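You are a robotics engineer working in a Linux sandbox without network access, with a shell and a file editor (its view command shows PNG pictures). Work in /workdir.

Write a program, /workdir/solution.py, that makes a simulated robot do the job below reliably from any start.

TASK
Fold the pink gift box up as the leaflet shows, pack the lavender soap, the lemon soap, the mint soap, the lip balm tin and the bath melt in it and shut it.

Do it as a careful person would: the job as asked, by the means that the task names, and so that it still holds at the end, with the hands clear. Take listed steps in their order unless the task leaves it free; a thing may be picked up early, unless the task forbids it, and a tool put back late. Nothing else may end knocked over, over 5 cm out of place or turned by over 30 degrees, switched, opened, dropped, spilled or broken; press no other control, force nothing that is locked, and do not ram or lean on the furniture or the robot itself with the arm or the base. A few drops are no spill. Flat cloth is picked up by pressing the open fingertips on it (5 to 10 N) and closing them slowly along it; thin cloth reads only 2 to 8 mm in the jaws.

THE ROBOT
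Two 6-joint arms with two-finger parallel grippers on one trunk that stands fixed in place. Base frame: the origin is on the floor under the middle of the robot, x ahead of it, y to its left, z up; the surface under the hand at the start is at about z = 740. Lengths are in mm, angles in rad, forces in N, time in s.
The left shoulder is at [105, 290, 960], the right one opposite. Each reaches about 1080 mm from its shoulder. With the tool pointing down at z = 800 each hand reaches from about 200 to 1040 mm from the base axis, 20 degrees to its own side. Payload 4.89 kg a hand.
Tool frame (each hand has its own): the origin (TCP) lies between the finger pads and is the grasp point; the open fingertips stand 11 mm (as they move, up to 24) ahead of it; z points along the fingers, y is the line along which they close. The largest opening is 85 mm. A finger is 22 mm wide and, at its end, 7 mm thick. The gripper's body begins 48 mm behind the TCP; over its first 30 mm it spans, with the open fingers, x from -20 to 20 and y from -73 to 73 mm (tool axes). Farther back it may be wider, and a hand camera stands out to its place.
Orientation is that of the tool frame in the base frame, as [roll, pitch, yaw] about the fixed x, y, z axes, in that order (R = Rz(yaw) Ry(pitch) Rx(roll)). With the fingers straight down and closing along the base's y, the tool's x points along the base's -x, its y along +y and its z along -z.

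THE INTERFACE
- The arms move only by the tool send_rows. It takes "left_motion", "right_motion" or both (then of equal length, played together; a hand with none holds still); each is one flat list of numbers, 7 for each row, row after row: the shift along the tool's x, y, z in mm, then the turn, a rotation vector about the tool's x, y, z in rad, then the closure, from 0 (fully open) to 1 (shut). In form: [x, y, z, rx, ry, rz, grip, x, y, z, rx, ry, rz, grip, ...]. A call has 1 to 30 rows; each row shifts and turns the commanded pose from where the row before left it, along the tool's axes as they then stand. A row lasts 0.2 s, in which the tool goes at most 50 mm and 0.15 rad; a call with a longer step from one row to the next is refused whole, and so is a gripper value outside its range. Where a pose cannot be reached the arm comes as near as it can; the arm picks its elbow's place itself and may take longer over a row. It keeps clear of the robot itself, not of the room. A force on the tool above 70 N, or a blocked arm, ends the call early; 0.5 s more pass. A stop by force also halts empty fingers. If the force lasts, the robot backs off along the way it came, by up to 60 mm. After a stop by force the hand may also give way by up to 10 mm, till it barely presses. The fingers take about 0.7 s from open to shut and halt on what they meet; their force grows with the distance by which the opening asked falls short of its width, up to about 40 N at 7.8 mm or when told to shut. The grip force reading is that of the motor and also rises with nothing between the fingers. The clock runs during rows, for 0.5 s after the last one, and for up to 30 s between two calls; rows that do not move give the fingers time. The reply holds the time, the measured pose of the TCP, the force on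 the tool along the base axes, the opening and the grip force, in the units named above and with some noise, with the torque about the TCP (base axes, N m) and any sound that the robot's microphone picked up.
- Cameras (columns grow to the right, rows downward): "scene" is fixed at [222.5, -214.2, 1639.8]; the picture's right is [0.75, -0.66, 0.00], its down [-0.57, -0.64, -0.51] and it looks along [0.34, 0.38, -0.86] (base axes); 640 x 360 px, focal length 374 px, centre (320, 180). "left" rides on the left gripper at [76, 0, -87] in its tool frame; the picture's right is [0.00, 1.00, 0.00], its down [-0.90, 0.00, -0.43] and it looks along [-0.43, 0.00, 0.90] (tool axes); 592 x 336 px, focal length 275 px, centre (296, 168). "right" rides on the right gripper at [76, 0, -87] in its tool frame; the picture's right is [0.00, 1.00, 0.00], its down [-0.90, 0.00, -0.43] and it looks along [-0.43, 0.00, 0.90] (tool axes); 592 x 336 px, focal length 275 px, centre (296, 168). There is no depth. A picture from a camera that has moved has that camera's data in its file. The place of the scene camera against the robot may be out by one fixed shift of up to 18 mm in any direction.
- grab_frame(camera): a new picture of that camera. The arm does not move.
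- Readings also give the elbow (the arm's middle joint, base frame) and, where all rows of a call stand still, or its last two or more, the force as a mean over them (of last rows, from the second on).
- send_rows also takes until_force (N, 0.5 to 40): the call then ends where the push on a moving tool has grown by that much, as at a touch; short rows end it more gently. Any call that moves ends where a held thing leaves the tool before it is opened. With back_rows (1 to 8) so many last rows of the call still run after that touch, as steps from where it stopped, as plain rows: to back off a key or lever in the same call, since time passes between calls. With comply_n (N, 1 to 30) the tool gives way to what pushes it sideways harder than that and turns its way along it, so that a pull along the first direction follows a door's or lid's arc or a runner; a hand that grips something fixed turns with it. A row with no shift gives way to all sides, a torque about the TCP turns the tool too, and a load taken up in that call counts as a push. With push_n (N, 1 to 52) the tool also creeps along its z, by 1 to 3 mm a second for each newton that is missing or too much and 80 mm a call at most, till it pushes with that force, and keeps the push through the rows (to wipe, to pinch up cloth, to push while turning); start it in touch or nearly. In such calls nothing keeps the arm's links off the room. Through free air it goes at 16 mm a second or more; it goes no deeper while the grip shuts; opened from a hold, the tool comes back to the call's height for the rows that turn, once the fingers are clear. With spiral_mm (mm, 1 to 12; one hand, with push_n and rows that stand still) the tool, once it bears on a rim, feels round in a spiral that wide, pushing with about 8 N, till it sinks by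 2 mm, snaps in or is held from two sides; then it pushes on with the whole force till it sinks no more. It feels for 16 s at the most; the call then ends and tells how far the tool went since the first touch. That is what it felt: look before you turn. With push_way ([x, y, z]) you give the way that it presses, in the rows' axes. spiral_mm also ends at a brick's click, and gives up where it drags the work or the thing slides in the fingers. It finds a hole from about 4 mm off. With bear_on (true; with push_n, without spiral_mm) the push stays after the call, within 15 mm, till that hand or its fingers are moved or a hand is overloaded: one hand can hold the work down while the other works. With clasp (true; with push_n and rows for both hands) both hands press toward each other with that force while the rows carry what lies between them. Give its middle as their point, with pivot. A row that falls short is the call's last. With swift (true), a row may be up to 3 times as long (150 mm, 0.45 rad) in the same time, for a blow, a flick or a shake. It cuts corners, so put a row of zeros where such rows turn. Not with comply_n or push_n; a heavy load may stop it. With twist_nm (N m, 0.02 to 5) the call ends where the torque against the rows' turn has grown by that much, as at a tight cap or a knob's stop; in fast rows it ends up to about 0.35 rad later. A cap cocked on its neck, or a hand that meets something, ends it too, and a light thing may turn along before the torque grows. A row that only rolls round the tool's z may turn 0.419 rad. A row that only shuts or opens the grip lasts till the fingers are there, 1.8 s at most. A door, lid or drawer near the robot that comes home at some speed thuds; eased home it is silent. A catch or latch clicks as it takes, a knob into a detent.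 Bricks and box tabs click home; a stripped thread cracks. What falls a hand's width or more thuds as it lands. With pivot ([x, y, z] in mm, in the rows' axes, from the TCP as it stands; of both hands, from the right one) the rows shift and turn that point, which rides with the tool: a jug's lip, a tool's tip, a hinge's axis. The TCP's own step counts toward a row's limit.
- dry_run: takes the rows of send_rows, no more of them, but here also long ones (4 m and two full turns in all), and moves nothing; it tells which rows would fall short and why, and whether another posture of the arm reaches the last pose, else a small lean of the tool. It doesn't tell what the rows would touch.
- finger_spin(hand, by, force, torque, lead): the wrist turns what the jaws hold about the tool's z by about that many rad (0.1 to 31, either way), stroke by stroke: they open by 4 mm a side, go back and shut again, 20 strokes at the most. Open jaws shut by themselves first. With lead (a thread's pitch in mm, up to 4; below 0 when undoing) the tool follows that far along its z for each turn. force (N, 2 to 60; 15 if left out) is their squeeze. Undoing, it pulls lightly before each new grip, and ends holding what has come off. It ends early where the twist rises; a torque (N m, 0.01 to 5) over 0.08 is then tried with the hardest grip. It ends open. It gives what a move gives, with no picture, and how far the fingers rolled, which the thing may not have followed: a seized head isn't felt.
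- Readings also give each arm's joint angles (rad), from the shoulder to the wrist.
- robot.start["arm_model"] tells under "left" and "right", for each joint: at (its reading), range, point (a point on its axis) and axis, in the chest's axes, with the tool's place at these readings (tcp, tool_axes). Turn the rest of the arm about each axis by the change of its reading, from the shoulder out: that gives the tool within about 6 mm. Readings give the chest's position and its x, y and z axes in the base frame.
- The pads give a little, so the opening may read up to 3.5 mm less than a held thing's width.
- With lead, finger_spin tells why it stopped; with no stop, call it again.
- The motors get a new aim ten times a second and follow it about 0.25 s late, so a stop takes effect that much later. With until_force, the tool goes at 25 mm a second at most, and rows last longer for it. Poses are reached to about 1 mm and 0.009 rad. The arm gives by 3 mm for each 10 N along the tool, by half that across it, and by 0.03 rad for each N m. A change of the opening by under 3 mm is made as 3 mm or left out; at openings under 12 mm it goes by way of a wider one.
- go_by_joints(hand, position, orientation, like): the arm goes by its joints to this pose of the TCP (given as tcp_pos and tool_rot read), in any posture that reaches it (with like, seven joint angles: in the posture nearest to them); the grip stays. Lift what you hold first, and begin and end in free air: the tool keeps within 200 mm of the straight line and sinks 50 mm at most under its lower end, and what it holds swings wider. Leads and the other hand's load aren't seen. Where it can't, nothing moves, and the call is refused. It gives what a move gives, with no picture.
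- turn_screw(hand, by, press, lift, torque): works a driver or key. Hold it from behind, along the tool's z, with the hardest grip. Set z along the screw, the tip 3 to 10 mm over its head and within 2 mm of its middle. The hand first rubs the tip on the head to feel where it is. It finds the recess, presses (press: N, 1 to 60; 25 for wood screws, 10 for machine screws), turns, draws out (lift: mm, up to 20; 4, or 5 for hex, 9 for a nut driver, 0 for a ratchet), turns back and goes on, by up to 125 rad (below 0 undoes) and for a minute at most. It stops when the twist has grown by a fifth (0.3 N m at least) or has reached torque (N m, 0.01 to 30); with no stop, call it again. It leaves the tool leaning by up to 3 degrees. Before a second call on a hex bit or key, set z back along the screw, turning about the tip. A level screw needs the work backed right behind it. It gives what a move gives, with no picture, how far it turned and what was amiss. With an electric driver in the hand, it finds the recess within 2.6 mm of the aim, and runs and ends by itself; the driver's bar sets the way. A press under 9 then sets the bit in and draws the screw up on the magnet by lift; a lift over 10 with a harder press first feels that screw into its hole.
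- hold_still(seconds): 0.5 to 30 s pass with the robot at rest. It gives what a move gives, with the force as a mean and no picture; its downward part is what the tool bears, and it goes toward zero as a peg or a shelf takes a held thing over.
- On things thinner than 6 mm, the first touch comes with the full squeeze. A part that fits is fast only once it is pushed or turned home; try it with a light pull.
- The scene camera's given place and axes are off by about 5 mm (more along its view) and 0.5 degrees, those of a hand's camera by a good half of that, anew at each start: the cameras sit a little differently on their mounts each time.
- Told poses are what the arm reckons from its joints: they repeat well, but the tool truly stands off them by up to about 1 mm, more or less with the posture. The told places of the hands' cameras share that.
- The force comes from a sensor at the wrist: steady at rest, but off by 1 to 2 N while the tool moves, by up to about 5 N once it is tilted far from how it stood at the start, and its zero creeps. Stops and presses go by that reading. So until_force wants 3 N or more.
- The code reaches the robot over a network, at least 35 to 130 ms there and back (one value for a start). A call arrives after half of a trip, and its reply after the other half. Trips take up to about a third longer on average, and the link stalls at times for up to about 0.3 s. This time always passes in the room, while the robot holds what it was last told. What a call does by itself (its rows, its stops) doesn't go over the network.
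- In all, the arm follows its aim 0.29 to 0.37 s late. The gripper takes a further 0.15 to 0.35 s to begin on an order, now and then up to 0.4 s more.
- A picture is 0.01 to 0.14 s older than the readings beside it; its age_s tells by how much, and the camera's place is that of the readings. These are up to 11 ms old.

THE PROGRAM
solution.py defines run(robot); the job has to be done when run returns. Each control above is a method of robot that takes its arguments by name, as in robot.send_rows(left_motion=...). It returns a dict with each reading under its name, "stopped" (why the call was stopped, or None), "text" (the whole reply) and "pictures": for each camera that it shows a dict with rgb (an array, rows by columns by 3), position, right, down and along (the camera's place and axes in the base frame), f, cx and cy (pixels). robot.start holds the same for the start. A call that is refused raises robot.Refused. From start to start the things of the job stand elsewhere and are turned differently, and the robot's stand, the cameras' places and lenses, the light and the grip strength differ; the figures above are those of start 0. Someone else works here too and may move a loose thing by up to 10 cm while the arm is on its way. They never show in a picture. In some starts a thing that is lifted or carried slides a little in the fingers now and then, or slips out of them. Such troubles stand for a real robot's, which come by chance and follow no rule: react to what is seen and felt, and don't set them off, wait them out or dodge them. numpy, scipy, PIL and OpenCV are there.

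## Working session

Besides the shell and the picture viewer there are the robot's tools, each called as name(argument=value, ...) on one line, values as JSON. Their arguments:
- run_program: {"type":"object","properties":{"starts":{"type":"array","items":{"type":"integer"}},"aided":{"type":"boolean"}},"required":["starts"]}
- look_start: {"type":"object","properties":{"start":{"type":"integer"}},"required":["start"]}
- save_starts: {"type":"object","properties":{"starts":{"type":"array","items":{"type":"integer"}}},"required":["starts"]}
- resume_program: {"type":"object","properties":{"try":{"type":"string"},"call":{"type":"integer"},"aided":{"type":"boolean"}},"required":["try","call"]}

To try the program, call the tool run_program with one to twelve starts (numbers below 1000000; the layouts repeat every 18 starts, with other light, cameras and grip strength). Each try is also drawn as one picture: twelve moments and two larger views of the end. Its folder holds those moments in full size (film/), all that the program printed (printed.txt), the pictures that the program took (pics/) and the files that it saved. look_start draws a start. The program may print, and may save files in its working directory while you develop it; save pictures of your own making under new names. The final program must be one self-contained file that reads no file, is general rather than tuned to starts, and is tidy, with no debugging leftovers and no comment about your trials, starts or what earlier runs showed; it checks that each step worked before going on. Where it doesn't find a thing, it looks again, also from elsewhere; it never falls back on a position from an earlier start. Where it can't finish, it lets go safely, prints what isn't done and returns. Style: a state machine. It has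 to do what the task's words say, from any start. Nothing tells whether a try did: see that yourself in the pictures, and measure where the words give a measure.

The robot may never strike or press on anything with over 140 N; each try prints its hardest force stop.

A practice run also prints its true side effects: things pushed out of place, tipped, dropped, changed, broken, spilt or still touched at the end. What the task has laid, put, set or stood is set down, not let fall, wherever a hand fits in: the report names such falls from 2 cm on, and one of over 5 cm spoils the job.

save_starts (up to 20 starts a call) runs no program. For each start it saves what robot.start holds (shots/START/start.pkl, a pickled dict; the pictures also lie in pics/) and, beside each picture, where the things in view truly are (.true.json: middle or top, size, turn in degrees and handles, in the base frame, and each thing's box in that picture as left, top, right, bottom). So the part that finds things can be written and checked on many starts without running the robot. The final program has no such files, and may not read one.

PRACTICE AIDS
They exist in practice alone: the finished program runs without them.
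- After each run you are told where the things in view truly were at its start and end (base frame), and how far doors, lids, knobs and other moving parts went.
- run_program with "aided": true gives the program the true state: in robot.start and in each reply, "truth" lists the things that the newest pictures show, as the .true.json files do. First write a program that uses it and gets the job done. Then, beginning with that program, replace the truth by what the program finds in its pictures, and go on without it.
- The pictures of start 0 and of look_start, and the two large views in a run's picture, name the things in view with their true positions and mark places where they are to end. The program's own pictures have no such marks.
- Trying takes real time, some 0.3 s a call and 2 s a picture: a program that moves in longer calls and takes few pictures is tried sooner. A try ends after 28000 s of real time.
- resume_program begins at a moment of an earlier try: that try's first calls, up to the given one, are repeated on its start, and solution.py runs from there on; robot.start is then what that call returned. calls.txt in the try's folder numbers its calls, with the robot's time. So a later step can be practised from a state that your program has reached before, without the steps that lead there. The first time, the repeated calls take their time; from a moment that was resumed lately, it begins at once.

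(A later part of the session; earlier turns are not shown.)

View /workdir/v/a.png

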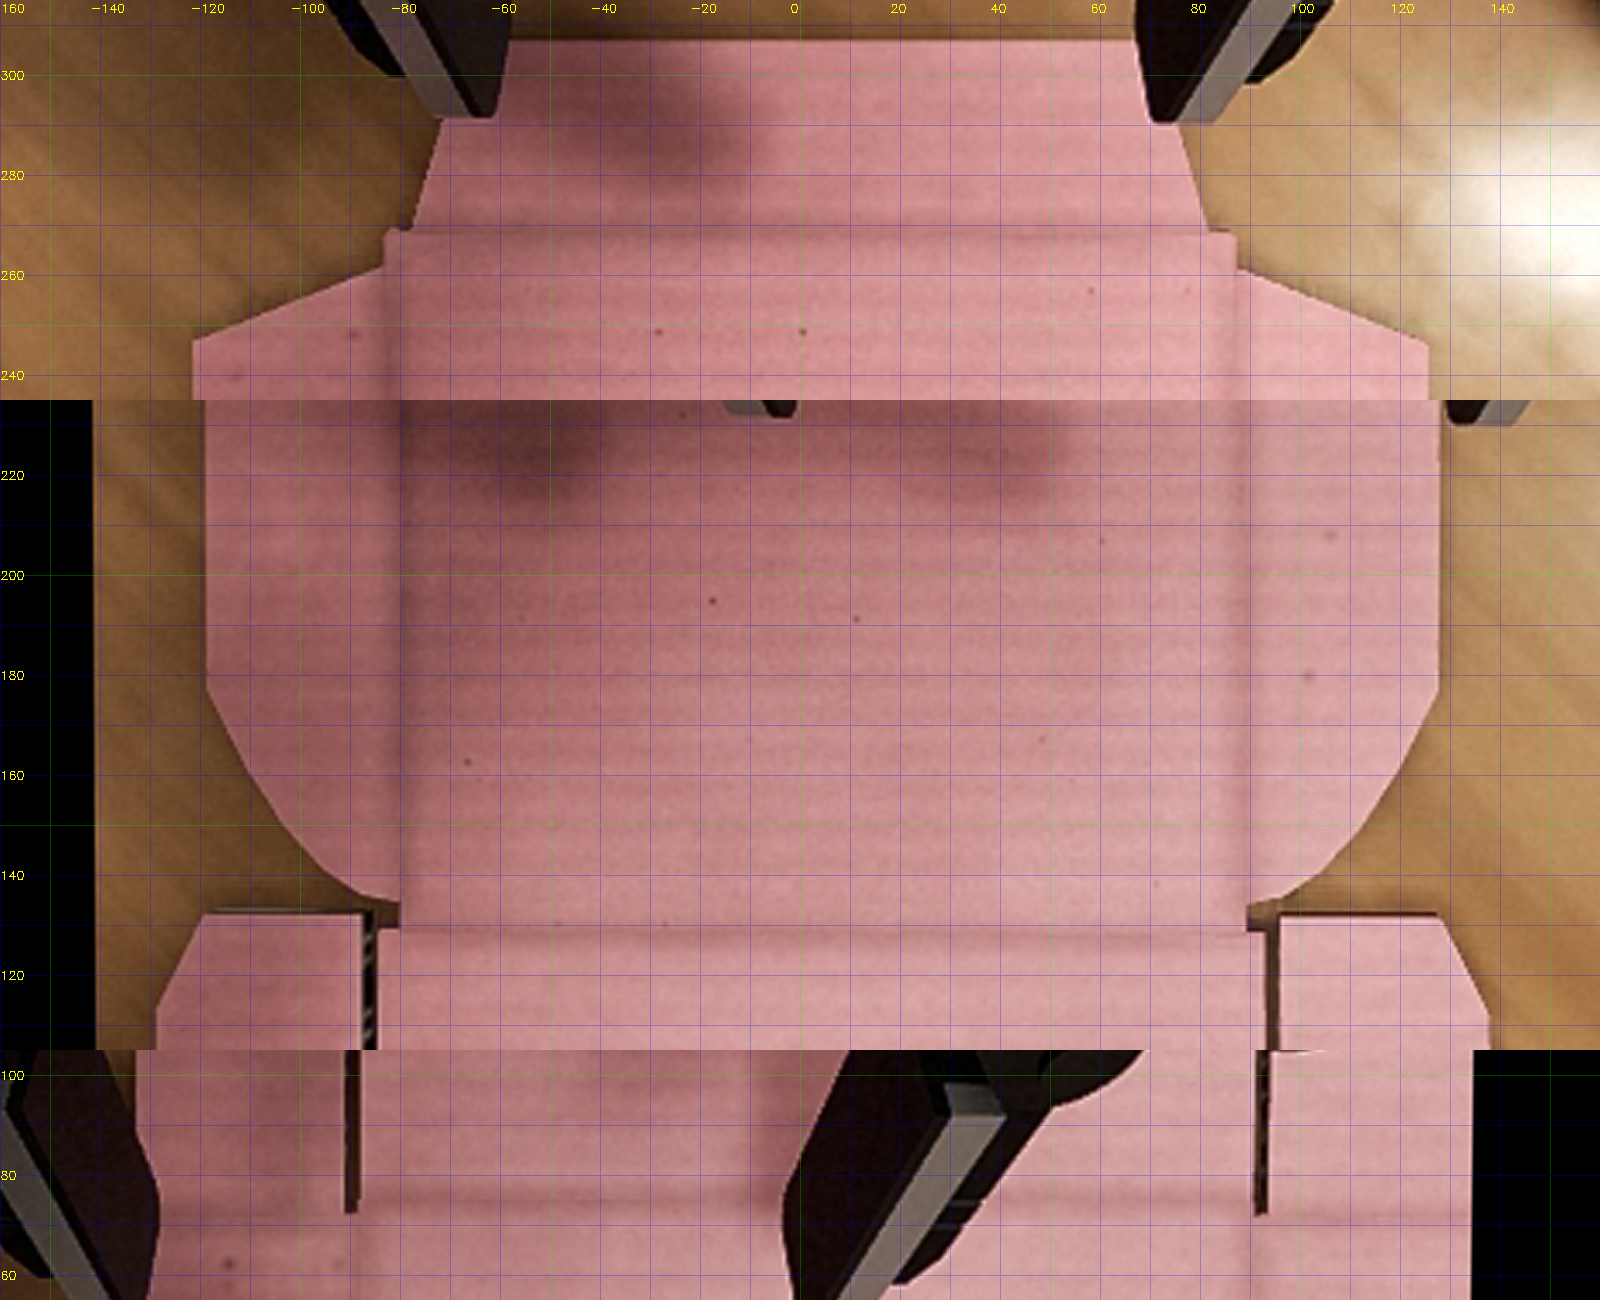

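View /workdir/v/b.png

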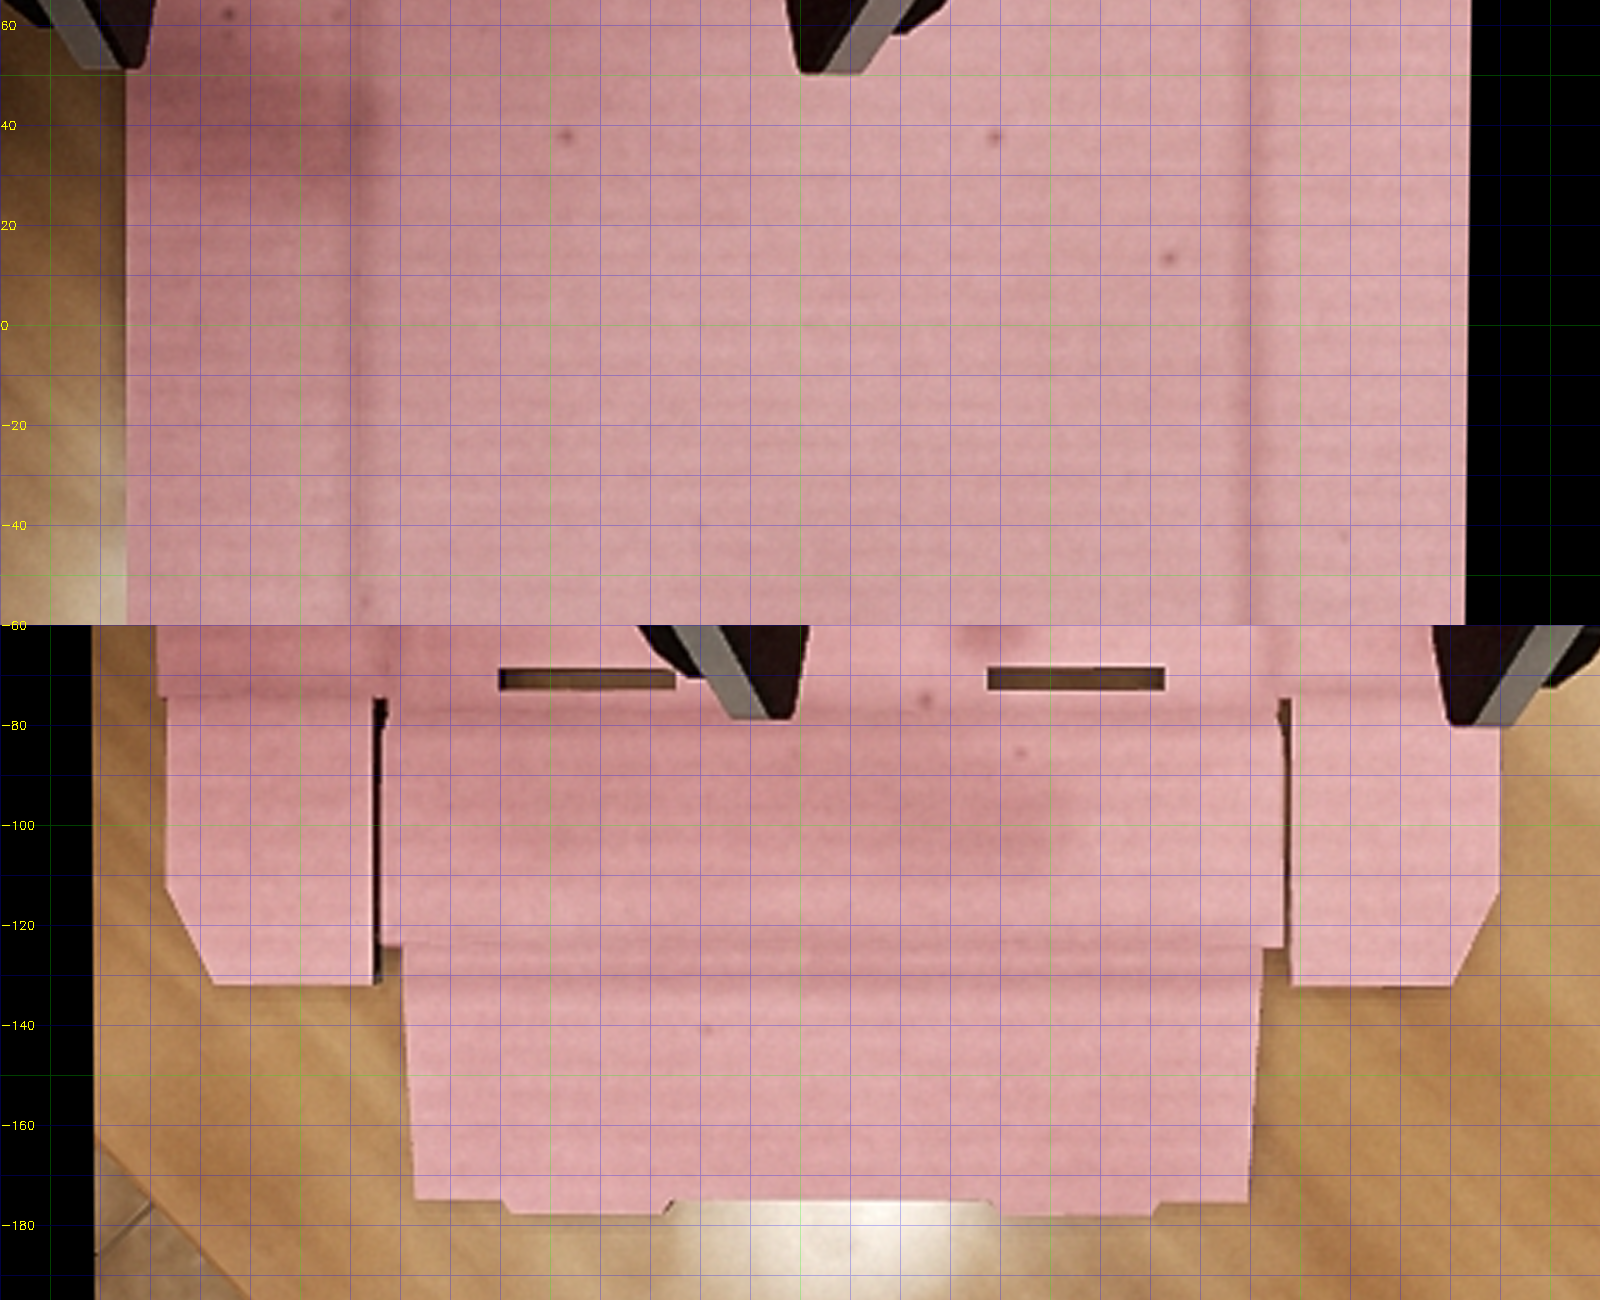

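View /workdir/v/c.png

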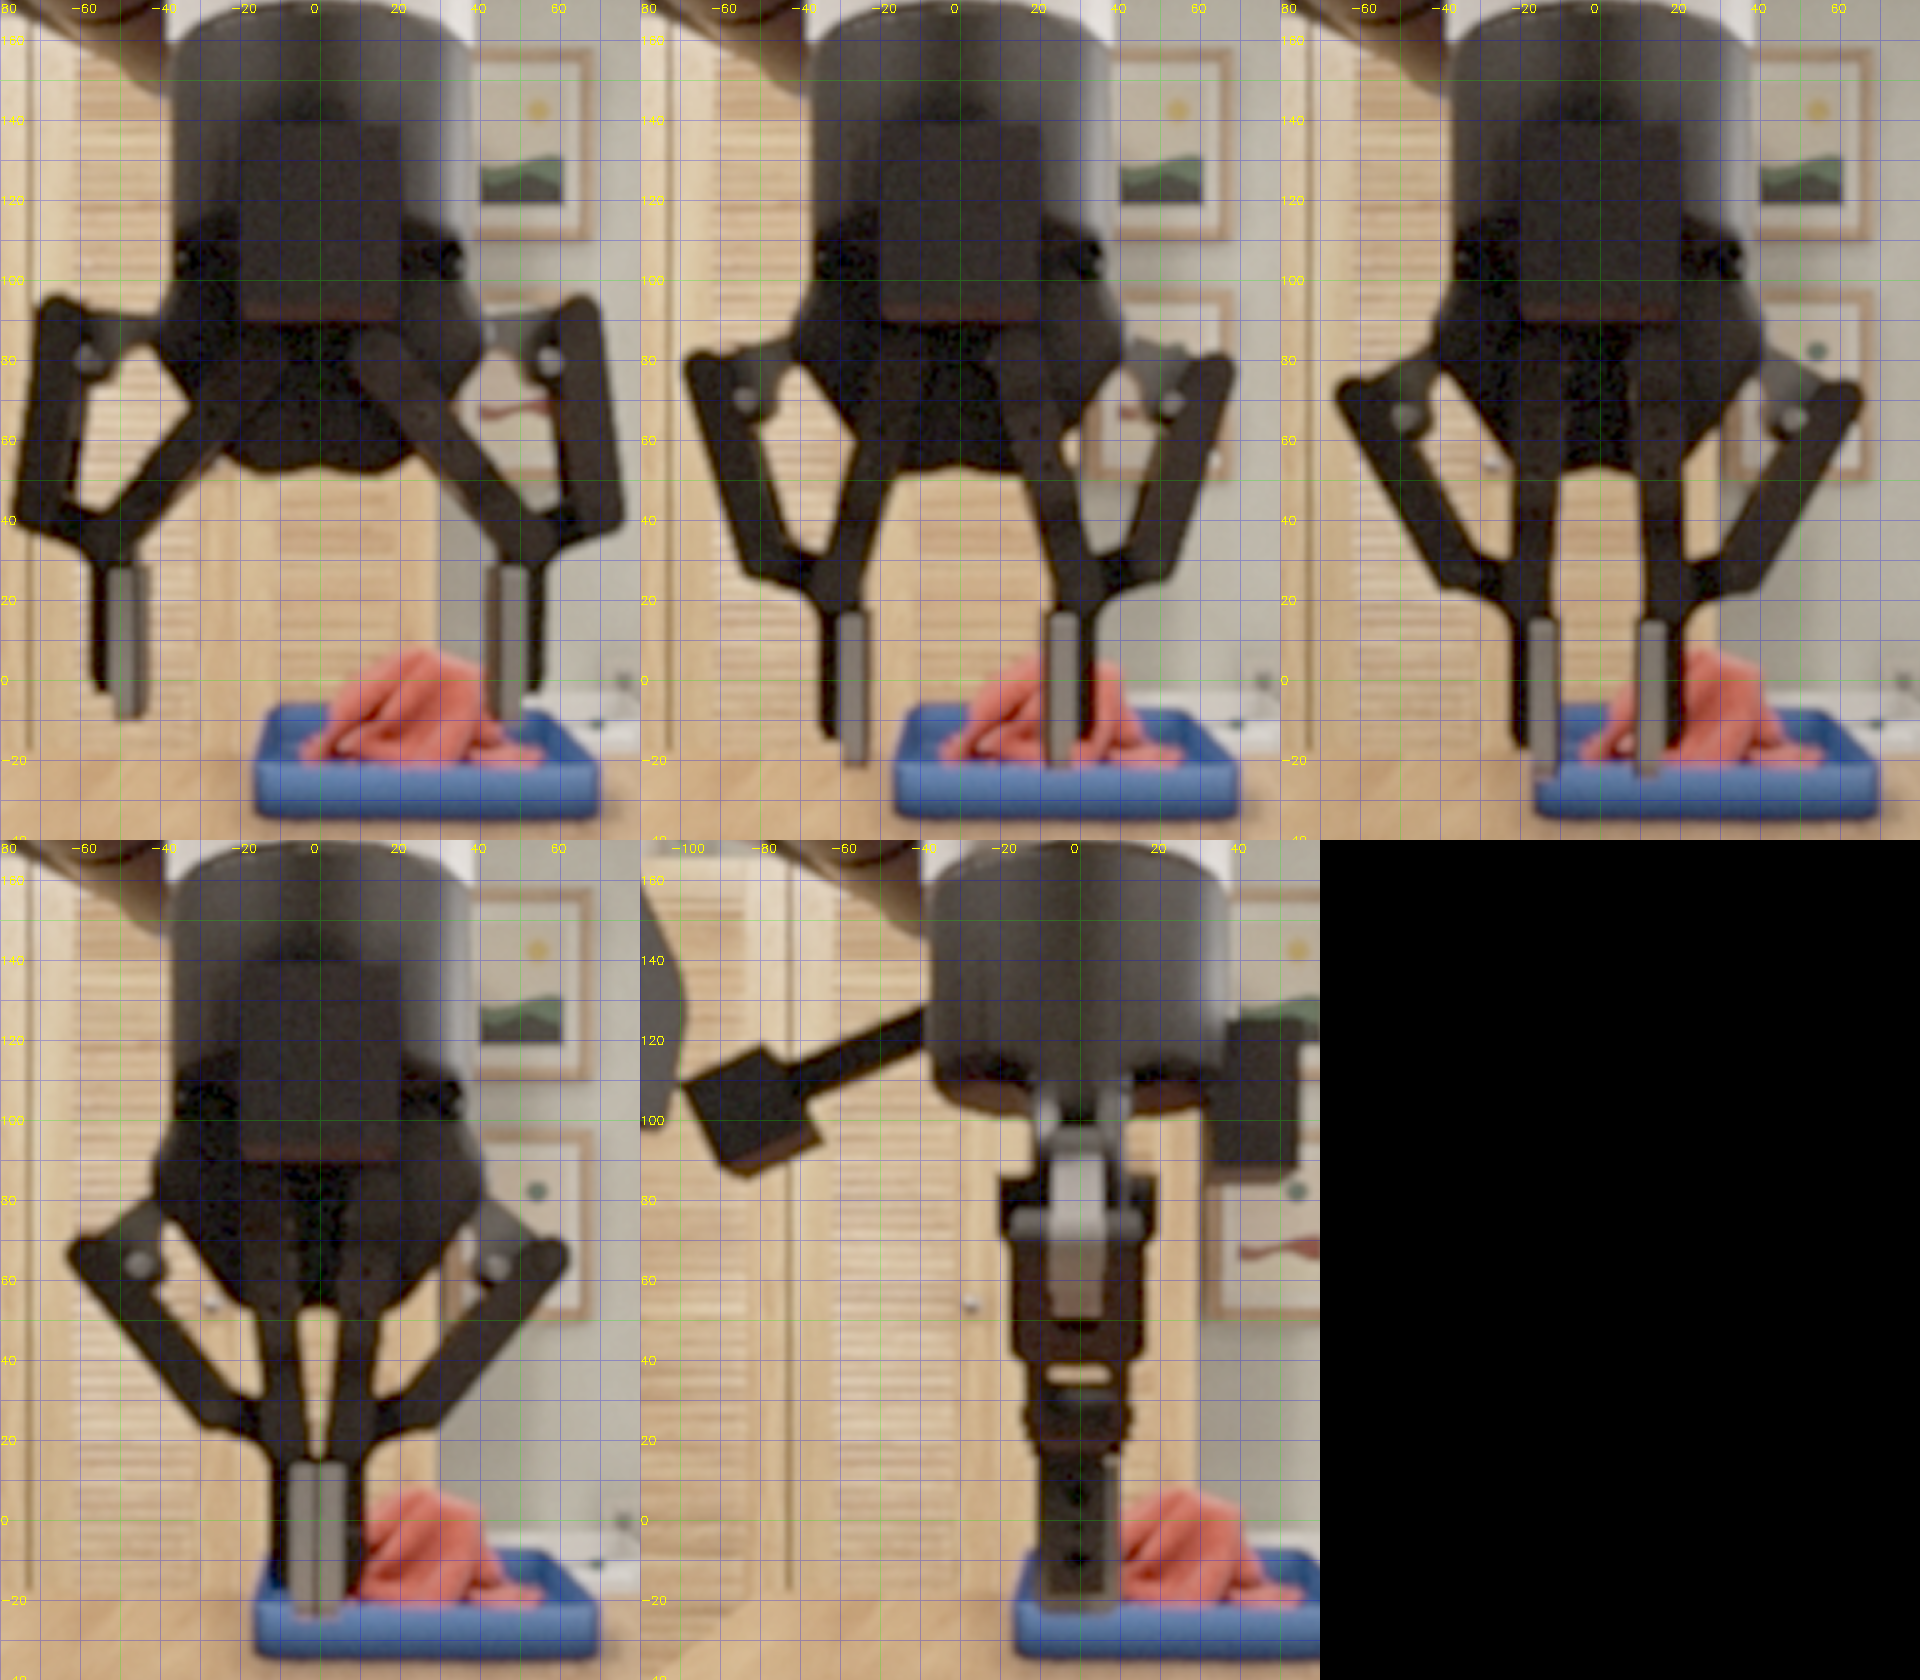

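```bash
cd /workdir; cat > lib1.py <<'E'
import numpy as np, cv2, pickle
from scipy.spatial.transform import Rotation as Rot
np.set_printoptions(precision=1,suppress=True,linewidth=200)
rad=np.radians
def unit(v):
    v=np.asarray(v,float); return v/np.linalg.norm(v)
def Rz(a): return Rot.from_euler('z',a).as_matrix()
def frame_zx(z,x):
    z=unit(z); x=np.asarray(x,float); x=unit(x-z*(x@z)); return np.c_[x,np.cross(z,x),z]
def truth(r):
    return {t['name'].replace('pink gift box ',''):t for t in r.get('truth',[])}
CT=Rot.from_matrix(np.c_[[0,1,0],[-.9039,0,-.4277],[-.4277,0,.9039]]).as_matrix()
def look(cam,along,right):
    along=unit(along); right=np.asarray(right,float); right=unit(right-along*(right@along)); down=np.cross(along,right)
    R=np.c_[right,down,along]@CT.T
    return np.asarray(cam)-R@np.array([76,0,-87.]),R
class H:
    """waypoints: (point, R, grip) in the box frame; the point is `off` in tool axes"""
    def __init__(s,robot):
        s.r=robot; s.last=robot.start
        s.g={h:(1. if s.last[h+'_width']<3 else max(0,1-s.last[h+'_width']/85)) for h in('left','right')}
        s.cmd={h:s.meas(h) for h in s.g}
        s.o=np.zeros(3); s.B=np.eye(3)
    def setbox(s,c=None,yaw=None):
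        if c is None:
            t=truth(s.last)['pink gift box']; c=t['centre']; yaw=t['yaw']
        s.o=np.array([c[0],c[1],740.]); s.B=Rz(rad(yaw)); print('box',c,yaw)
    def meas(s,h):
        return np.array(s.last[h+'_tcp_pos'],float),Rot.from_euler('xyz',s.last[h+'_tool_rot']).as_matrix()
    def pt(s,h,off=(0,0,24)):
        p,R=s.meas(h); return s.B.T@(p+R@off-s.o)
    def rows(s,h,wps,off,step,rstep):
        p,R=s.cmd[h]; g=s.g[h]; out=[]; off=np.asarray(off,float)
        for w in wps:
            R1=R if len(w)<2 or w[1] is None else s.B@w[1]; g1=g if len(w)<3 or w[2] is None else w[2]
            q=p+R@off; q1=q if w[0] is None else s.o+s.B@np.asarray(w[0],float)
            rv=Rot.from_matrix(R.T@R1).as_rotvec()
            n=max(1,int(np.ceil(max(np.linalg.norm(q1-q)/step,np.linalg.norm(rv)/rstep))))
            dR=Rot.from_rotvec(rv/n).as_matrix()
            for i in range(n):
                Rn=R@dR; pn=q+(q1-q)*(i+1)/n-Rn@off
                out.append(list(R.T@(pn-p))+list(rv/n)+[g1]); R=Rn; p=pn
            g=g1
        return out,p,R,g
    def go(s,h,wps,off=(0,0,24),step=40,rstep=.14,tag='',**kw):
        rows,p,R,g=s.rows(h,wps,off,step,rstep)
        for i in range(0,len(rows),30):
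            s.last=s.r.send_rows(**{h+'_motion':[float(x) for r in rows[i:i+30] for x in r]},**kw)
            if s.last['stopped']: break
        s.g[h]=g
        if s.last['stopped'] or 'push_n' in kw:
            print('STOP',s.last['stopped']); s.cmd[h]=s.meas(h)
        else: s.cmd[h]=(p,R)
        s.log(h,p,R,off,tag)
        return s.last
    def log(s,h,p,R,off,tag):
        m=s.meas(h)
        extra=[l for l in s.last['text'].split('\n') if not l.startswith(('time_s','left_','right_','chest','truth','left joints','right joints'))]
        print(tag,h[0],s.last['time_s'],'pt',s.pt(h,off),'e',s.B.T@(m[0]-p),'%.3f'%np.linalg.norm(Rot.from_matrix(R.T@m[1]).as_rotvec()),'FL',s.B.T@s.last['left_ft_force'],'FR',s.B.T@s.last['right_ft_force'],'w',s.last[h+'_width'],s.ang(),*extra)
    def ang(s):
        T=truth(s.last); b=T.get('pink gift box')
        o=' '.join(''.join(w[0] for w in k.split())+('d' if k=='lid' else '')+'=%.0f'%v['now'] for k,v in T.items() if 'now' in v and abs(v['now'])>.5)
        return o+(' box%s %s t%s'%(np.array(b['centre']),b['yaw'],b['tilt']) if b else '')
    def pic(s,c):
        r=s.r.grab_frame(camera=c); s.last={**s.last,**{k:v for k,v in r.items()}}; print('pic',c,s.ang()); return r
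def lean(du,dv,deg,cam=None):
    """fingers down, the hand leaning toward (du,dv); camera side toward cam"""
    d=unit([du,dv,0]); z=-d*np.sin(rad(deg))+np.array([0,0,-np.cos(rad(deg))])
    return frame_zx(z,d if cam is None else [cam[0],cam[1],0])
E
cat lib1.py > solution.py; cat >> solution.py <<'E'
def run(robot):
    h=H(robot); h.setbox()
    RL=lean(-1,0,15); RR=lean(1,0,25)
    h.go('left',[((-150,0,150),RL,1)])
    h.go('right',[((40,0,150),RR,1),((40,0,15),)])
    h.go('right',[((40,0,-5),)],until_force=5,step=2,off=(11,0,24))
    h.go('right',[(None,)]*3,push_n=15,bear_on=True,off=(11,0,24))
    o=(-11,0,24)
    h.go('left',[((-150,0,20),)],off=o)
    h.go('left',[((-150,0,0),)],off=(11,0,24),until_force=4,step=1)
    z=h.pt('left',(11,0,24))[2]
    RL=lean(-1,0,0)
    h.go('left',[((-150,0,10),RL),((-150,0,z+1),)],off=o)
    h.pic('left');h.pic('scene')
    h.go('left',[((-135,0,z+1),)],off=o,until_force=4,step=1)
    q=h.pt('left',o)
    r=-91.5-q[0]; print('r',r)
    for a in (5,10,20,30):
        h.go('left',[((-91.5-(r-.5)*np.cos(rad(a)),0,q[2]+r*np.sin(rad(a))*.8),)],off=o,step=2)
    h.pic('left');h.pic('scene')
E
```

```text
(no output)
```

run_program(starts=[4], aided=true)

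```text
start 4: the program ran to its end; ended at 30 s after 16 calls; force stops 0; side effects: gift box is still touched; picture: runs/004_start4/film.png
truly, at the start (base frame, mm): pink gift box middle [446.0, 214.0, 741.0], turned -78.0 degrees; lavender soap middle [334.0, -142.0, 753.0], turned -69.0 degrees; pink gift box inside top [448.0, 215.0, 743.0], turned -78.0 degrees; lemon soap middle [363.0, -219.0, 753.0], turned -69.0 degrees; mint soap middle [394.0, -120.0, 753.0], turned -69.0 degrees; lip balm tin middle [425.0, -197.0, 753.0], turned -69.0 degrees; bath melt middle [468.0, -134.0, 753.0], turned -69.0 degrees; pink gift box back wall middle [545.0, 236.0, 741.0], turned to -0.0 degrees (shut 90.0, open 0.0); pink gift box right back ear middle [569.0, 123.0, 741.0], turned to 0.0 degrees (shut 90.0, open 0.0); pink gift box left back ear middle [520.0, 348.0, 741.0], turned to 0.0 degrees (shut 90.0, open 0.0); pink gift box lid middle [638.0, 256.0, 741.0], turned to 0.0 degrees (shut 90.0, open 0.0); pink gift box right side middle [471.0, 101.0, 741.0], turned to 0.0 degrees (shut 90.0, open 0.0); pink gift box left side middle [422.0, 327.0, 741.0], turned to 0.0 degrees (shut 90.0, open 0.0); pink gift box right lid wing middle [663.0, 154.0, 741.0], turned to 0.0 degrees (shut 90.0, open 0.0); pink gift box front wall middle [348.0, 193.0, 741.0], turned to -0.0 degrees (shut 90.0, open 0.0); pink gift box left lid wing middle [619.0, 360.0, 741.0], turned to 0.0 degrees (shut 90.0, open 0.0)
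truly, at the end (base frame, mm): pink gift box middle [446.0, 216.0, 741.0], turned -78.0 degrees; lavender soap middle [334.0, -142.0, 753.0], turned -69.0 degrees; lemon soap middle [363.0, -219.0, 753.0], turned -69.0 degrees; mint soap middle [394.0, -120.0, 753.0], turned -69.0 degrees; lip balm tin middle [425.0, -197.0, 753.0], turned -69.0 degrees; bath melt middle [468.0, -134.0, 753.0], turned -69.0 degrees; pink gift box left side middle [422.0, 329.0, 741.0], turned to -0.0 degrees (shut 90.0, open 0.0); pink gift box right side middle [471.0, 103.0, 742.0], turned to 0.0 degrees (shut 90.0, open 0.0); pink gift box front wall middle [348.0, 194.0, 742.0], turned to 0.0 degrees (shut 90.0, open 0.0); pink gift box left back ear middle [520.0, 350.0, 742.0], turned to 0.0 degrees (shut 90.0, open 0.0); pink gift box left front ear middle [322.0, 307.0, 742.0], turned to 0.0 degrees (shut 90.0, open 0.0); pink gift box back wall middle [545.0, 237.0, 741.0], turned to 0.0 degrees (shut 90.0, open 0.0); pink gift box right back ear middle [569.0, 124.0, 742.0], turned to 0.0 degrees (shut 90.0, open 0.0); pink gift box right front ear middle [371.0, 81.0, 742.0], turned to 0.0 degrees (shut 90.0, open 0.0); pink gift box wall top middle [321.0, 189.0, 742.0], turned to -0.0 degrees (shut 90.0, open 0.0); pink gift box inner wall middle [295.0, 183.0, 742.0], turned to -0.0 degrees (shut 90.0, open 0.0)
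truly, parts that move: pink gift box back wall turns from 90 (shut) to 0 (open) degrees: -0 at the start, -0 to -0 on the way, 0 at the end; pink gift box right back ear turns from 90 (shut) to 0 (open) degrees: 0 at the start, 0 to 0 on the way, 0 at the end; pink gift box left back ear turns from 90 (shut) to 0 (open) degrees: 0 at the start, 0 to 0 on the way, 0 at the end; pink gift box lid turns from 90 (shut) to 0 (open) degrees: 0 at the start, 0 to 0 on the way, -0 at the end; pink gift box right side turns from 90 (shut) to 0 (open) degrees: 0 at the start, 0 to 0 on the way, 0 at the end; pink gift box left side turns from 90 (shut) to 0 (open) degrees: 0 at the start, 0 to 0 on the way, -0 at the end; pink gift box right lid wing turns from 90 (shut) to 0 (open) degrees: 0 at the start, 0 to 0 on the way, 0 at the end; pink gift box front wall turns from 90 (shut) to 0 (open) degrees: -0 at the start, -0 to -0 on the way, 0 at the end
box [446.0, 214.0, 741.0] -78.0
 l 2.7 pt [-149.5   -0.2  149.8] e [ 0.4 -0.2 -0.2] 0.005 FL [-0.5  0.8  0.4] FR [ 0.5  0.7 -0.4] w 0.0  box[446. 214. 741.] -78.0 t0
 r 6.9 pt [39.8 -0.2 14.2] e [-0.2 -0.2 -0.8] 0.003 FL [-0.4  0.2  0.2] FR [1.  1.4 0.8] w 0.0  box[446. 214. 741.] -78.0 t0
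STOP stopped in row 7 (right hand): the force on the tool changed by as much as was asked; the commanded pose now lies on the row's line, as far along as the tool got
 r 8.9 pt [44.6 -0.   3. ] e [ 4.6 -0.1  8. ] 0.004 FL [-0.3  0.4  0.4] FR [1.3 1.4 0.6] w 0.0  box[446. 215. 741.] -78.0 t0 stopped in row 7 (right hand): the force on the tool changed by as much as was asked; the commanded pose now lies on the row's line, as far along as the tool got
STOP None
 r 10.3 pt [43.9  0.3  2.9] e [-0.8  0.3 -0.1] 0.002 FL [-0.3  0.4  0.8] FR [ 6.4 -0.6 13.5] w 0.0  box[446. 215. 741.] -78.0 t0
 l 12.0 pt [-149.7   -0.5   20.4] e [ 0.2 -0.5  0.4] 0.004 FL [-0.4 -0.2  0.7] FR [ 6.1 -0.9 13.9] w 0.0  box[446. 215. 741.] -78.0 t0
 l 17.9 pt [-151.7    0.1    0.8] e [-1.7  0.   0.8] 0.004 FL [-0.6  0.4  1. ] FR [ 5.4 -0.2 13.2] w 0.0  box[446. 216. 741.] -78.0 t0
 l 19.3 pt [-151.4   -0.1    3.1] e [-1.5 -0.1  1.3] 0.003 FL [0.1 0.4 0.2] FR [ 5.1  0.1 13.6] w 0.0  box[446. 216. 741.] -78.0 t0
pic left  box[446. 216. 741.] -78.0 t0
pic scene  box[446. 216. 741.] -78.0 t0
 l 23.5 pt [-136.6   -0.1    3. ] e [-1.6 -0.1  1.2] 0.003 FL [0.  0.  0.4] FR [ 4.9 -1.5 13.8] w 0.0  box[446. 216. 741.] -78.0 t0
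r 45.10021147598343
 l 24.9 pt [-137.4   -0.7    7.3] e [-1.5 -0.6  1.1] 0.003 FL [-0.2  0.2 -0.1] FR [ 5.  -1.1 13.8] w 0.0  box[446. 216. 741.] -78.0 t0
 l 26.0 pt [-136.5   -0.1   10.4] e [-1.1 -0.1  1.1] 0.003 FL [-0.3  0.3  0.2] FR [ 4.7 -1.1 13.9] w 0.0  box[446. 216. 741.] -78.0 t0
 l 27.6 pt [-135.4   -0.6   16.4] e [-2.  -0.6  1. ] 0.003 FL [ 0.3 -0.1 -0.1] FR [ 4.9 -1.1 13.9] w 0.0  box[446. 216. 741.] -78.0 t0
 l 29.1 pt [-131.6   -0.3   22.3] e [-1.5 -0.2  1.2] 0.003 FL [-0.1  0.   0.3] FR [ 4.5 -0.6 13.5] w 0.0  box[446. 216. 741.] -78.0 t0
pic left  box[446. 216. 741.] -78.0 t0
pic scene  box[446. 216. 741.] -78.0 t0
```

```bash
cd /workdir; sed -i "s/np.set_printoptions(precision=1/np.set_printoptions(precision=2/; s/print('STOP',s.last\['stopped'\]); //" lib1.py; cat lib1.py > solution.py; cat >> solution.py <<'E'
def run(robot):
    h=H(robot); h.setbox(); h.ang=lambda:''
    RL=lean(-1,0,0); o=(0,0,24)
    h.go('left',[((-170,0,60),RL,1)])
    for i in range(4): h.go('left',[(None,)])
    for i in range(3):
        h.go('left',[((-170,0,20),)]);h.go('left',[((-170,0,60),)])
    h.go('left',[((-170,0,20),)],until_force=4,step=1)
    h.go('left',[((-170,0,10),)],until_force=4,step=5)
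    h.go('left',[(None,)])
    h.go('left',[((-170,0,-6),)],until_force=4,step=1)
    h.go('left',[(None,)]*3)
    p=h.pt('left')
    for dz in (-.5,-1,-1.5,-2,-3,-3,-3,-2,-1,0,.5,1,2): h.go('left',[(p+[0,0,dz],)]*3,tag=dz)
    h.go('left',[((-170,0,20),)])
    h.go('left',[((-170,0,-6),)],until_force=4,step=5)
    h.go('left',[(None,)]*3)
E
```

```text
(no output)
```

run_program(starts=[4], aided=true)

```text
start 4: the program ran to its end; ended at 51 s after 33 calls; force stops 0; side effects: none; picture: runs/005_start4/film.png
truly, at the start (base frame, mm): pink gift box middle [446.0, 214.0, 741.0], turned -78.0 degrees; lavender soap middle [334.0, -142.0, 753.0], turned -69.0 degrees; pink gift box inside top [448.0, 215.0, 743.0], turned -78.0 degrees; lemon soap middle [363.0, -219.0, 753.0], turned -69.0 degrees; mint soap middle [394.0, -120.0, 753.0], turned -69.0 degrees; lip balm tin middle [425.0, -197.0, 753.0], turned -69.0 degrees; bath melt middle [468.0, -134.0, 753.0], turned -69.0 degrees; pink gift box back wall middle [545.0, 236.0, 741.0], turned to -0.0 degrees (shut 90.0, open 0.0); pink gift box right back ear middle [569.0, 123.0, 741.0], turned to 0.0 degrees (shut 90.0, open 0.0); pink gift box left back ear middle [520.0, 348.0, 741.0], turned to 0.0 degrees (shut 90.0, open 0.0); pink gift box lid middle [638.0, 256.0, 741.0], turned to 0.0 degrees (shut 90.0, open 0.0); pink gift box right side middle [471.0, 101.0, 741.0], turned to 0.0 degrees (shut 90.0, open 0.0); pink gift box left side middle [422.0, 327.0, 741.0], turned to 0.0 degrees (shut 90.0, open 0.0); pink gift box right lid wing middle [663.0, 154.0, 741.0], turned to 0.0 degrees (shut 90.0, open 0.0); pink gift box front wall middle [348.0, 193.0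, 741.0], turned to -0.0 degrees (shut 90.0, open 0.0); pink gift box left lid wing middle [619.0, 360.0, 741.0], turned to 0.0 degrees (shut 90.0, open 0.0)
truly, at the end (base frame, mm): pink gift box middle [446.0, 214.0, 741.0], turned -78.0 degrees; lavender soap middle [334.0, -142.0, 753.0], turned -69.0 degrees; pink gift box inside top [448.0, 215.0, 743.0], turned -78.0 degrees; lemon soap middle [363.0, -219.0, 753.0], turned -69.0 degrees; mint soap middle [394.0, -120.0, 753.0], turned -69.0 degrees; lip balm tin middle [425.0, -197.0, 753.0], turned -69.0 degrees; bath melt middle [468.0, -134.0, 753.0], turned -69.0 degrees; pink gift box left side middle [422.0, 327.0, 741.0], turned to 0.0 degrees (shut 90.0, open 0.0); pink gift box left back ear middle [520.0, 348.0, 741.0], turned to 0.0 degrees (shut 90.0, open 0.0); pink gift box back wall middle [545.0, 236.0, 741.0], turned to -0.0 degrees (shut 90.0, open 0.0); pink gift box left lid wing middle [619.0, 360.0, 741.0], turned to 0.0 degrees (shut 90.0, open 0.0); pink gift box lid middle [638.0, 256.0, 741.0], turned to 0.0 degrees (shut 90.0, open 0.0); pink gift box right side middle [471.0, 101.0, 741.0], turned to 0.0 degrees (shut 90.0, open 0.0); pink gift box right back ear middle [569.0, 123.0, 741.0], turned to 0.0 degrees (shut 90.0, open 0.0); pink gift box right front ear middle [371.0, 80.0, 741.0], turned to -0.0 degrees (shut 90.0, open 0.0); pink gift box lid flap middle [727.0, 275.0, 741.0], turned to 0.0 degrees (shut 90.0, open 0.0)
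truly, parts that move: pink gift box back wall turns from 90 (shut) to 0 (open) degrees: -0 at the start, -0 to -0 on the way, -0 at the end; pink gift box right back ear turns from 90 (shut) to 0 (open) degrees: 0 at the start, 0 to 0 on the way, 0 at the end; pink gift box left back ear turns from 90 (shut) to 0 (open) degrees: 0 at the start, 0 to 0 on the way, 0 at the end; pink gift box lid turns from 90 (shut) to 0 (open) degrees: 0 at the start, 0 to 0 on the way, 0 at the end; pink gift box right side turns from 90 (shut) to 0 (open) degrees: 0 at the start, 0 to 0 on the way, 0 at the end; pink gift box left side turns from 90 (shut) to 0 (open) degrees: 0 at the start, 0 to 0 on the way, 0 at the end; pink gift box right lid wing turns from 90 (shut) to 0 (open) degrees: 0 at the start, 0 to 0 on the way, 0 at the end; pink gift box front wall turns from 90 (shut) to 0 (open) degrees: -0 at the start, -0 to -0 on the way, -0 at the end
  0.8 ] 0.003 FL [0.31 0.04 0.9 ] FR [ 0.14  0.17 -0.4 ] w 0.0 
 l 27.5 pt [-170.36   -0.22    0.1 ] e [-0.36 -0.18  6.1 ] 0.002 FL [0.22 0.06 0.4 ] FR [ 0.16  0.27 -0.5 ] w 0.0  stopped in row 14 (left hand): the force on the tool changed by as much as was asked; the commanded pose now lies on the row's line, as far along as the tool got
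 l 28.9 pt [-170.31   -0.22    0.1 ] e [0. 0. 0.] 0.002 FL [0.14 0.17 0.4 ] FR [ 0.16  0.27 -0.4 ] w 0.0 
-0.5 l 30.2 pt [-170.31   -0.22    0.1 ] e [-0.05 -0.    0.5 ] 0.002 FL [0.2  0.47 0.3 ] FR [ 0.2  -0.04 -0.4 ] w 0.0 
-1 l 31.6 pt [-170.36   -0.22    0.1 ] e [-0.05 -0.    1.  ] 0.000 FL [ 0.11 -0.43  2.9 ] FR [ 0.24  0.15 -0.4 ] w 0.0 
-1.5 l 33.0 pt [-170.36   -0.22    0.1 ] e [-0.05 -0.    1.5 ] 0.000 FL [ 0.15 -0.24  3.4 ] FR [ 0.14  0.17 -0.4 ] w 0.0 
-2 l 34.3 pt [-170.36   -0.22    0.  ] e [-0.05 -0.    1.9 ] 0.000 FL [-0.26 -0.76  6.6 ] FR [ 0.04  0.2  -0.3 ] w 0.0 
-3 l 35.7 pt [-170.36   -0.22    0.  ] e [-0.05 -0.    2.9 ] 0.000 FL [ 0.32 -1.4   9.2 ] FR [ 0.22  0.06 -0.3 ] w 0.0 
-3 l 37.0 pt [-170.36   -0.22    0.  ] e [-0.05 -0.    2.9 ] 0.000 FL [ 0.02 -1.33  9.4 ] FR [ 0.1  -0.02 -0.4 ] w 0.0 
-3 l 38.4 pt [-170.36   -0.22    0.  ] e [-0.05 -0.    2.9 ] 0.000 FL [ 0.04 -1.24  9.4 ] FR [ 0.02  0.1  -0.2 ] w 0.0 
-2 l 39.8 pt [-170.36   -0.22    0.  ] e [-0.05 -0.    1.9 ] 0.000 FL [ 0.06 -1.14  6.5 ] FR [ 0.04  0.2  -0.3 ] w 0.0 
-1 l 41.1 pt [-170.36   -0.22    0.1 ] e [-0.05 -0.    1.  ] 0.000 FL [-0.01 -0.51  3.2 ] FR [ 0.1  -0.02 -0.2 ] w 0.0 
0 l 42.5 pt [-170.31   -0.22    0.1 ] e [-0.05 -0.   -0.  ] 0.002 FL [0.06 0.29 0.1 ] FR [ 0.02  0.1  -0.4 ] w 0.0 
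0.5 l 43.9 pt [-170.31   -0.22    0.1 ] e [-0.05 -0.   -0.5 ] 0.002 FL [0.02 0.1  0.  ] FR [ 0.1  -0.02 -0.3 ] w 0.0 
1 l 45.3 pt [-170.25    0.07    0.8 ] e [ 0.01  0.29 -0.3 ] 0.002 FL [-0.15  0.24  0.  ] FR [ 0.14  0.17 -0.5 ] w 0.0 
2 l 46.6 pt [-169.96    0.01    2.  ] e [ 0.31  0.23 -0.1 ] 0.002 FL [ 0.31  0.04 -0.3 ] FR [ 0.24  0.15 -0.2 ] w 0.0 
 l 47.6 pt [-169.78   -0.13   19.4 ] e [ 0.17 -0.13 -0.6 ] 0.002 FL [-0.52 -0.5   0.  ] FR [ 0.02  0.1  -0.4 ] w 0.0 
 l 49.6 pt [-169.85   -0.28   -0.1 ] e [ 0.15 -0.23  5.9 ] 0.002 FL [0.57 0.29 0.2 ] FR [ 0.1   0.49 -0.2 ] w 0.0  stopped in row 6 (left hand): the force on the tool changed by as much as was asked; the commanded pose now lies on the row's line, as far along as the tool got
 l 51.0 pt [-169.8    -0.23   -0.1 ] e [0. 0. 0.] 0.003 FL [0.26 0.25 0.1 ] FR [-0.01  0.41 -0.1 ] w 0.0
```

```bash
cd /workdir; head -16 runs/005_start4/printed.txt | cut -c1-110
```

```text
box [446.0, 214.0, 741.0] -78.0
 l 2.7 pt [-170.15   -0.15   60.7 ] e [-0.24 -0.11  0.7 ] 0.004 FL [0.38 0.33 0.2 ] FR [ 0.1  -0.02 -0.3 ] w 0
 l 3.7 pt [-170.     -0.19   60.8 ] e [-0.05 -0.15  0.8 ] 0.003 FL [0.34 0.64 0.6 ] FR [ 0.08 -0.12 -0.1 ] w 0
 l 4.7 pt [-170.     -0.19   60.8 ] e [-0.05 -0.15  0.8 ] 0.003 FL [-0.01  0.41  0.6 ] FR [-0.06 -0.29 -0.3 ] 
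 l 5.6 pt [-170.     -0.19   60.8 ] e [-0.05 -0.15  0.8 ] 0.003 FL [0.32 0.55 0.4 ] FR [ 0.06 -0.22 -0.1 ] w 0
 l 6.6 pt [-170.     -0.19   60.8 ] e [-0.05 -0.15  0.8 ] 0.003 FL [0.08 0.39 0.6 ] FR [-0.16 -0.27 -0.3 ] w 0
 l 7.6 pt [-170.05    0.03   20.8 ] e [-0.1   0.07  0.8 ] 0.003 FL [ 0.08 -0.12  0.3 ] FR [ 0.5   0.41 -0.1 ] 
 l 8.6 pt [-169.9    -0.18   60.7 ] e [ 0.05 -0.17  0.7 ] 0.003 FL [0.43 0.11 0.  ] FR [ 0.5   0.41 -0.5 ] w 0
 l 9.6 pt [-169.74    0.02   20.9 ] e [0.21 0.1  0.9 ] 0.004 FL [0.44 0.62 0.9 ] FR [0.3  0.45 0.2 ] w 0.0 
 l 10.5 pt [-169.9    -0.18   60.7 ] e [ 0.05 -0.17  0.7 ] 0.003 FL [-0.29  0.06 -0.1 ] FR [ 0.16  0.27 -0.2 ]
 l 11.5 pt [-169.61   -0.32   20.3 ] e [ 0.34 -0.23  0.3 ] 0.004 FL [-0.01  0.41  0.2 ] FR [ 0.4   0.94 -0.3 ]
 l 12.4 pt [-169.88   -0.11   60.2 ] e [ 0.07 -0.07  0.2 ] 0.003 FL [-0.06 -0.29 -0.1 ] FR [ 0.   0.  -0.4] w 
 l 22.0 pt [-169.45    0.     20.5 ] e [0.5  0.04 0.5 ] 0.003 FL [0.3  0.45 0.7 ] FR [-0.06  0.22 -0.4 ] w 0.0
 l 23.2 pt [-169.71   -0.25   10.8 ] e [ 0.25 -0.21  0.8 ] 0.003 FL [ 0.37 -0.18  1.  ] FR [ 0.26  0.25 -0.3 ]
 l 24.1 pt [-169.68   -0.15   10.8 ] e [ 0.27 -0.11  0.8 ] 0.003 FL [0.31 0.04 0.9 ] FR [ 0.14  0.17 -0.4 ] w 
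 l 27.5 pt [-170.36   -0.22    0.1 ] e [-0.36 -0.18  6.1 ] 0.002 FL [0.22 0.06 0.4 ] FR [ 0.16  0.27 -0.5 ] w 
```

```bash
cd /workdir; python3 - <<'E'
s=open('lib1.py').read()
s=s.replace("precision=2","precision=1")
s=s.replace("""            s.cmd[h]=s.meas(h)
        else: s.cmd[h]=(p,R)""","""            m=s.meas(h); s.cmd[h]=(m[0],R if np.allclose(R,s.cmd[h][1],atol=1e-6) else m[1])
        else: s.cmd[h]=(s.meas(h)[0] if free else p,R)""")
s=s.replace("tag='',**kw)","tag='',free=False,**kw)")
s=s.replace("""        print(tag,h[0]""","""        extra=[e[:50] if e.startswith('stopped in') else e for e in extra]
        print(tag,h[0]""")
s+='''
def hold(h,hand,u,v,R,n=15):
    off=np.array([11,0,24.])
    h.go(hand,[((u,v,120),R,1),((u,v,12),)],off=off,free=True)
    h.go(hand,[((u,v,-5),)],until_force=4,step=5,off=off)
    h.go(hand,[((u,v,h.pt(hand,off)[2]-n/3.5),)]*2,off=off)
'''
open('lib1.py','w').write(s)
E
cat lib1.py > solution.py; cat >> solution.py <<'E'
def run(robot):
    h=H(robot); h.setbox()
    RL=lean(-1,0,0); RR=lean(1,0,25)
    o=(-11,0,24)
    h.go('left',[((-150,0,150),RL,1)],off=o)
    hold(h,'right',50,0,RR,20)
    h.go('left',[((-148,0,10),)],off=o,free=True)
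    h.go('left',[((-148,0,-5),)],off=o,until_force=4,step=5)
    z=h.pt('left',o)[2]
    h.go('left',[((-148,0,z+.6),),((-135,0,z+.6),)],off=o,until_force=4,step=2)
    q=h.pt('left',o)
    r=-91.5-q[0]; print('r',r)
    h.go('left',[(q+[1,0,0],)]*2,off=o)
    for a in (3,6,10,20,30):
        h.go('left',[((-91.5-(r-1)*np.cos(rad(a)),0,q[2]+r*np.sin(rad(a))*.9),)]*2,off=o,step=2)
    h.pic('left');h.pic('scene')
E
```

```text
(no output)
```

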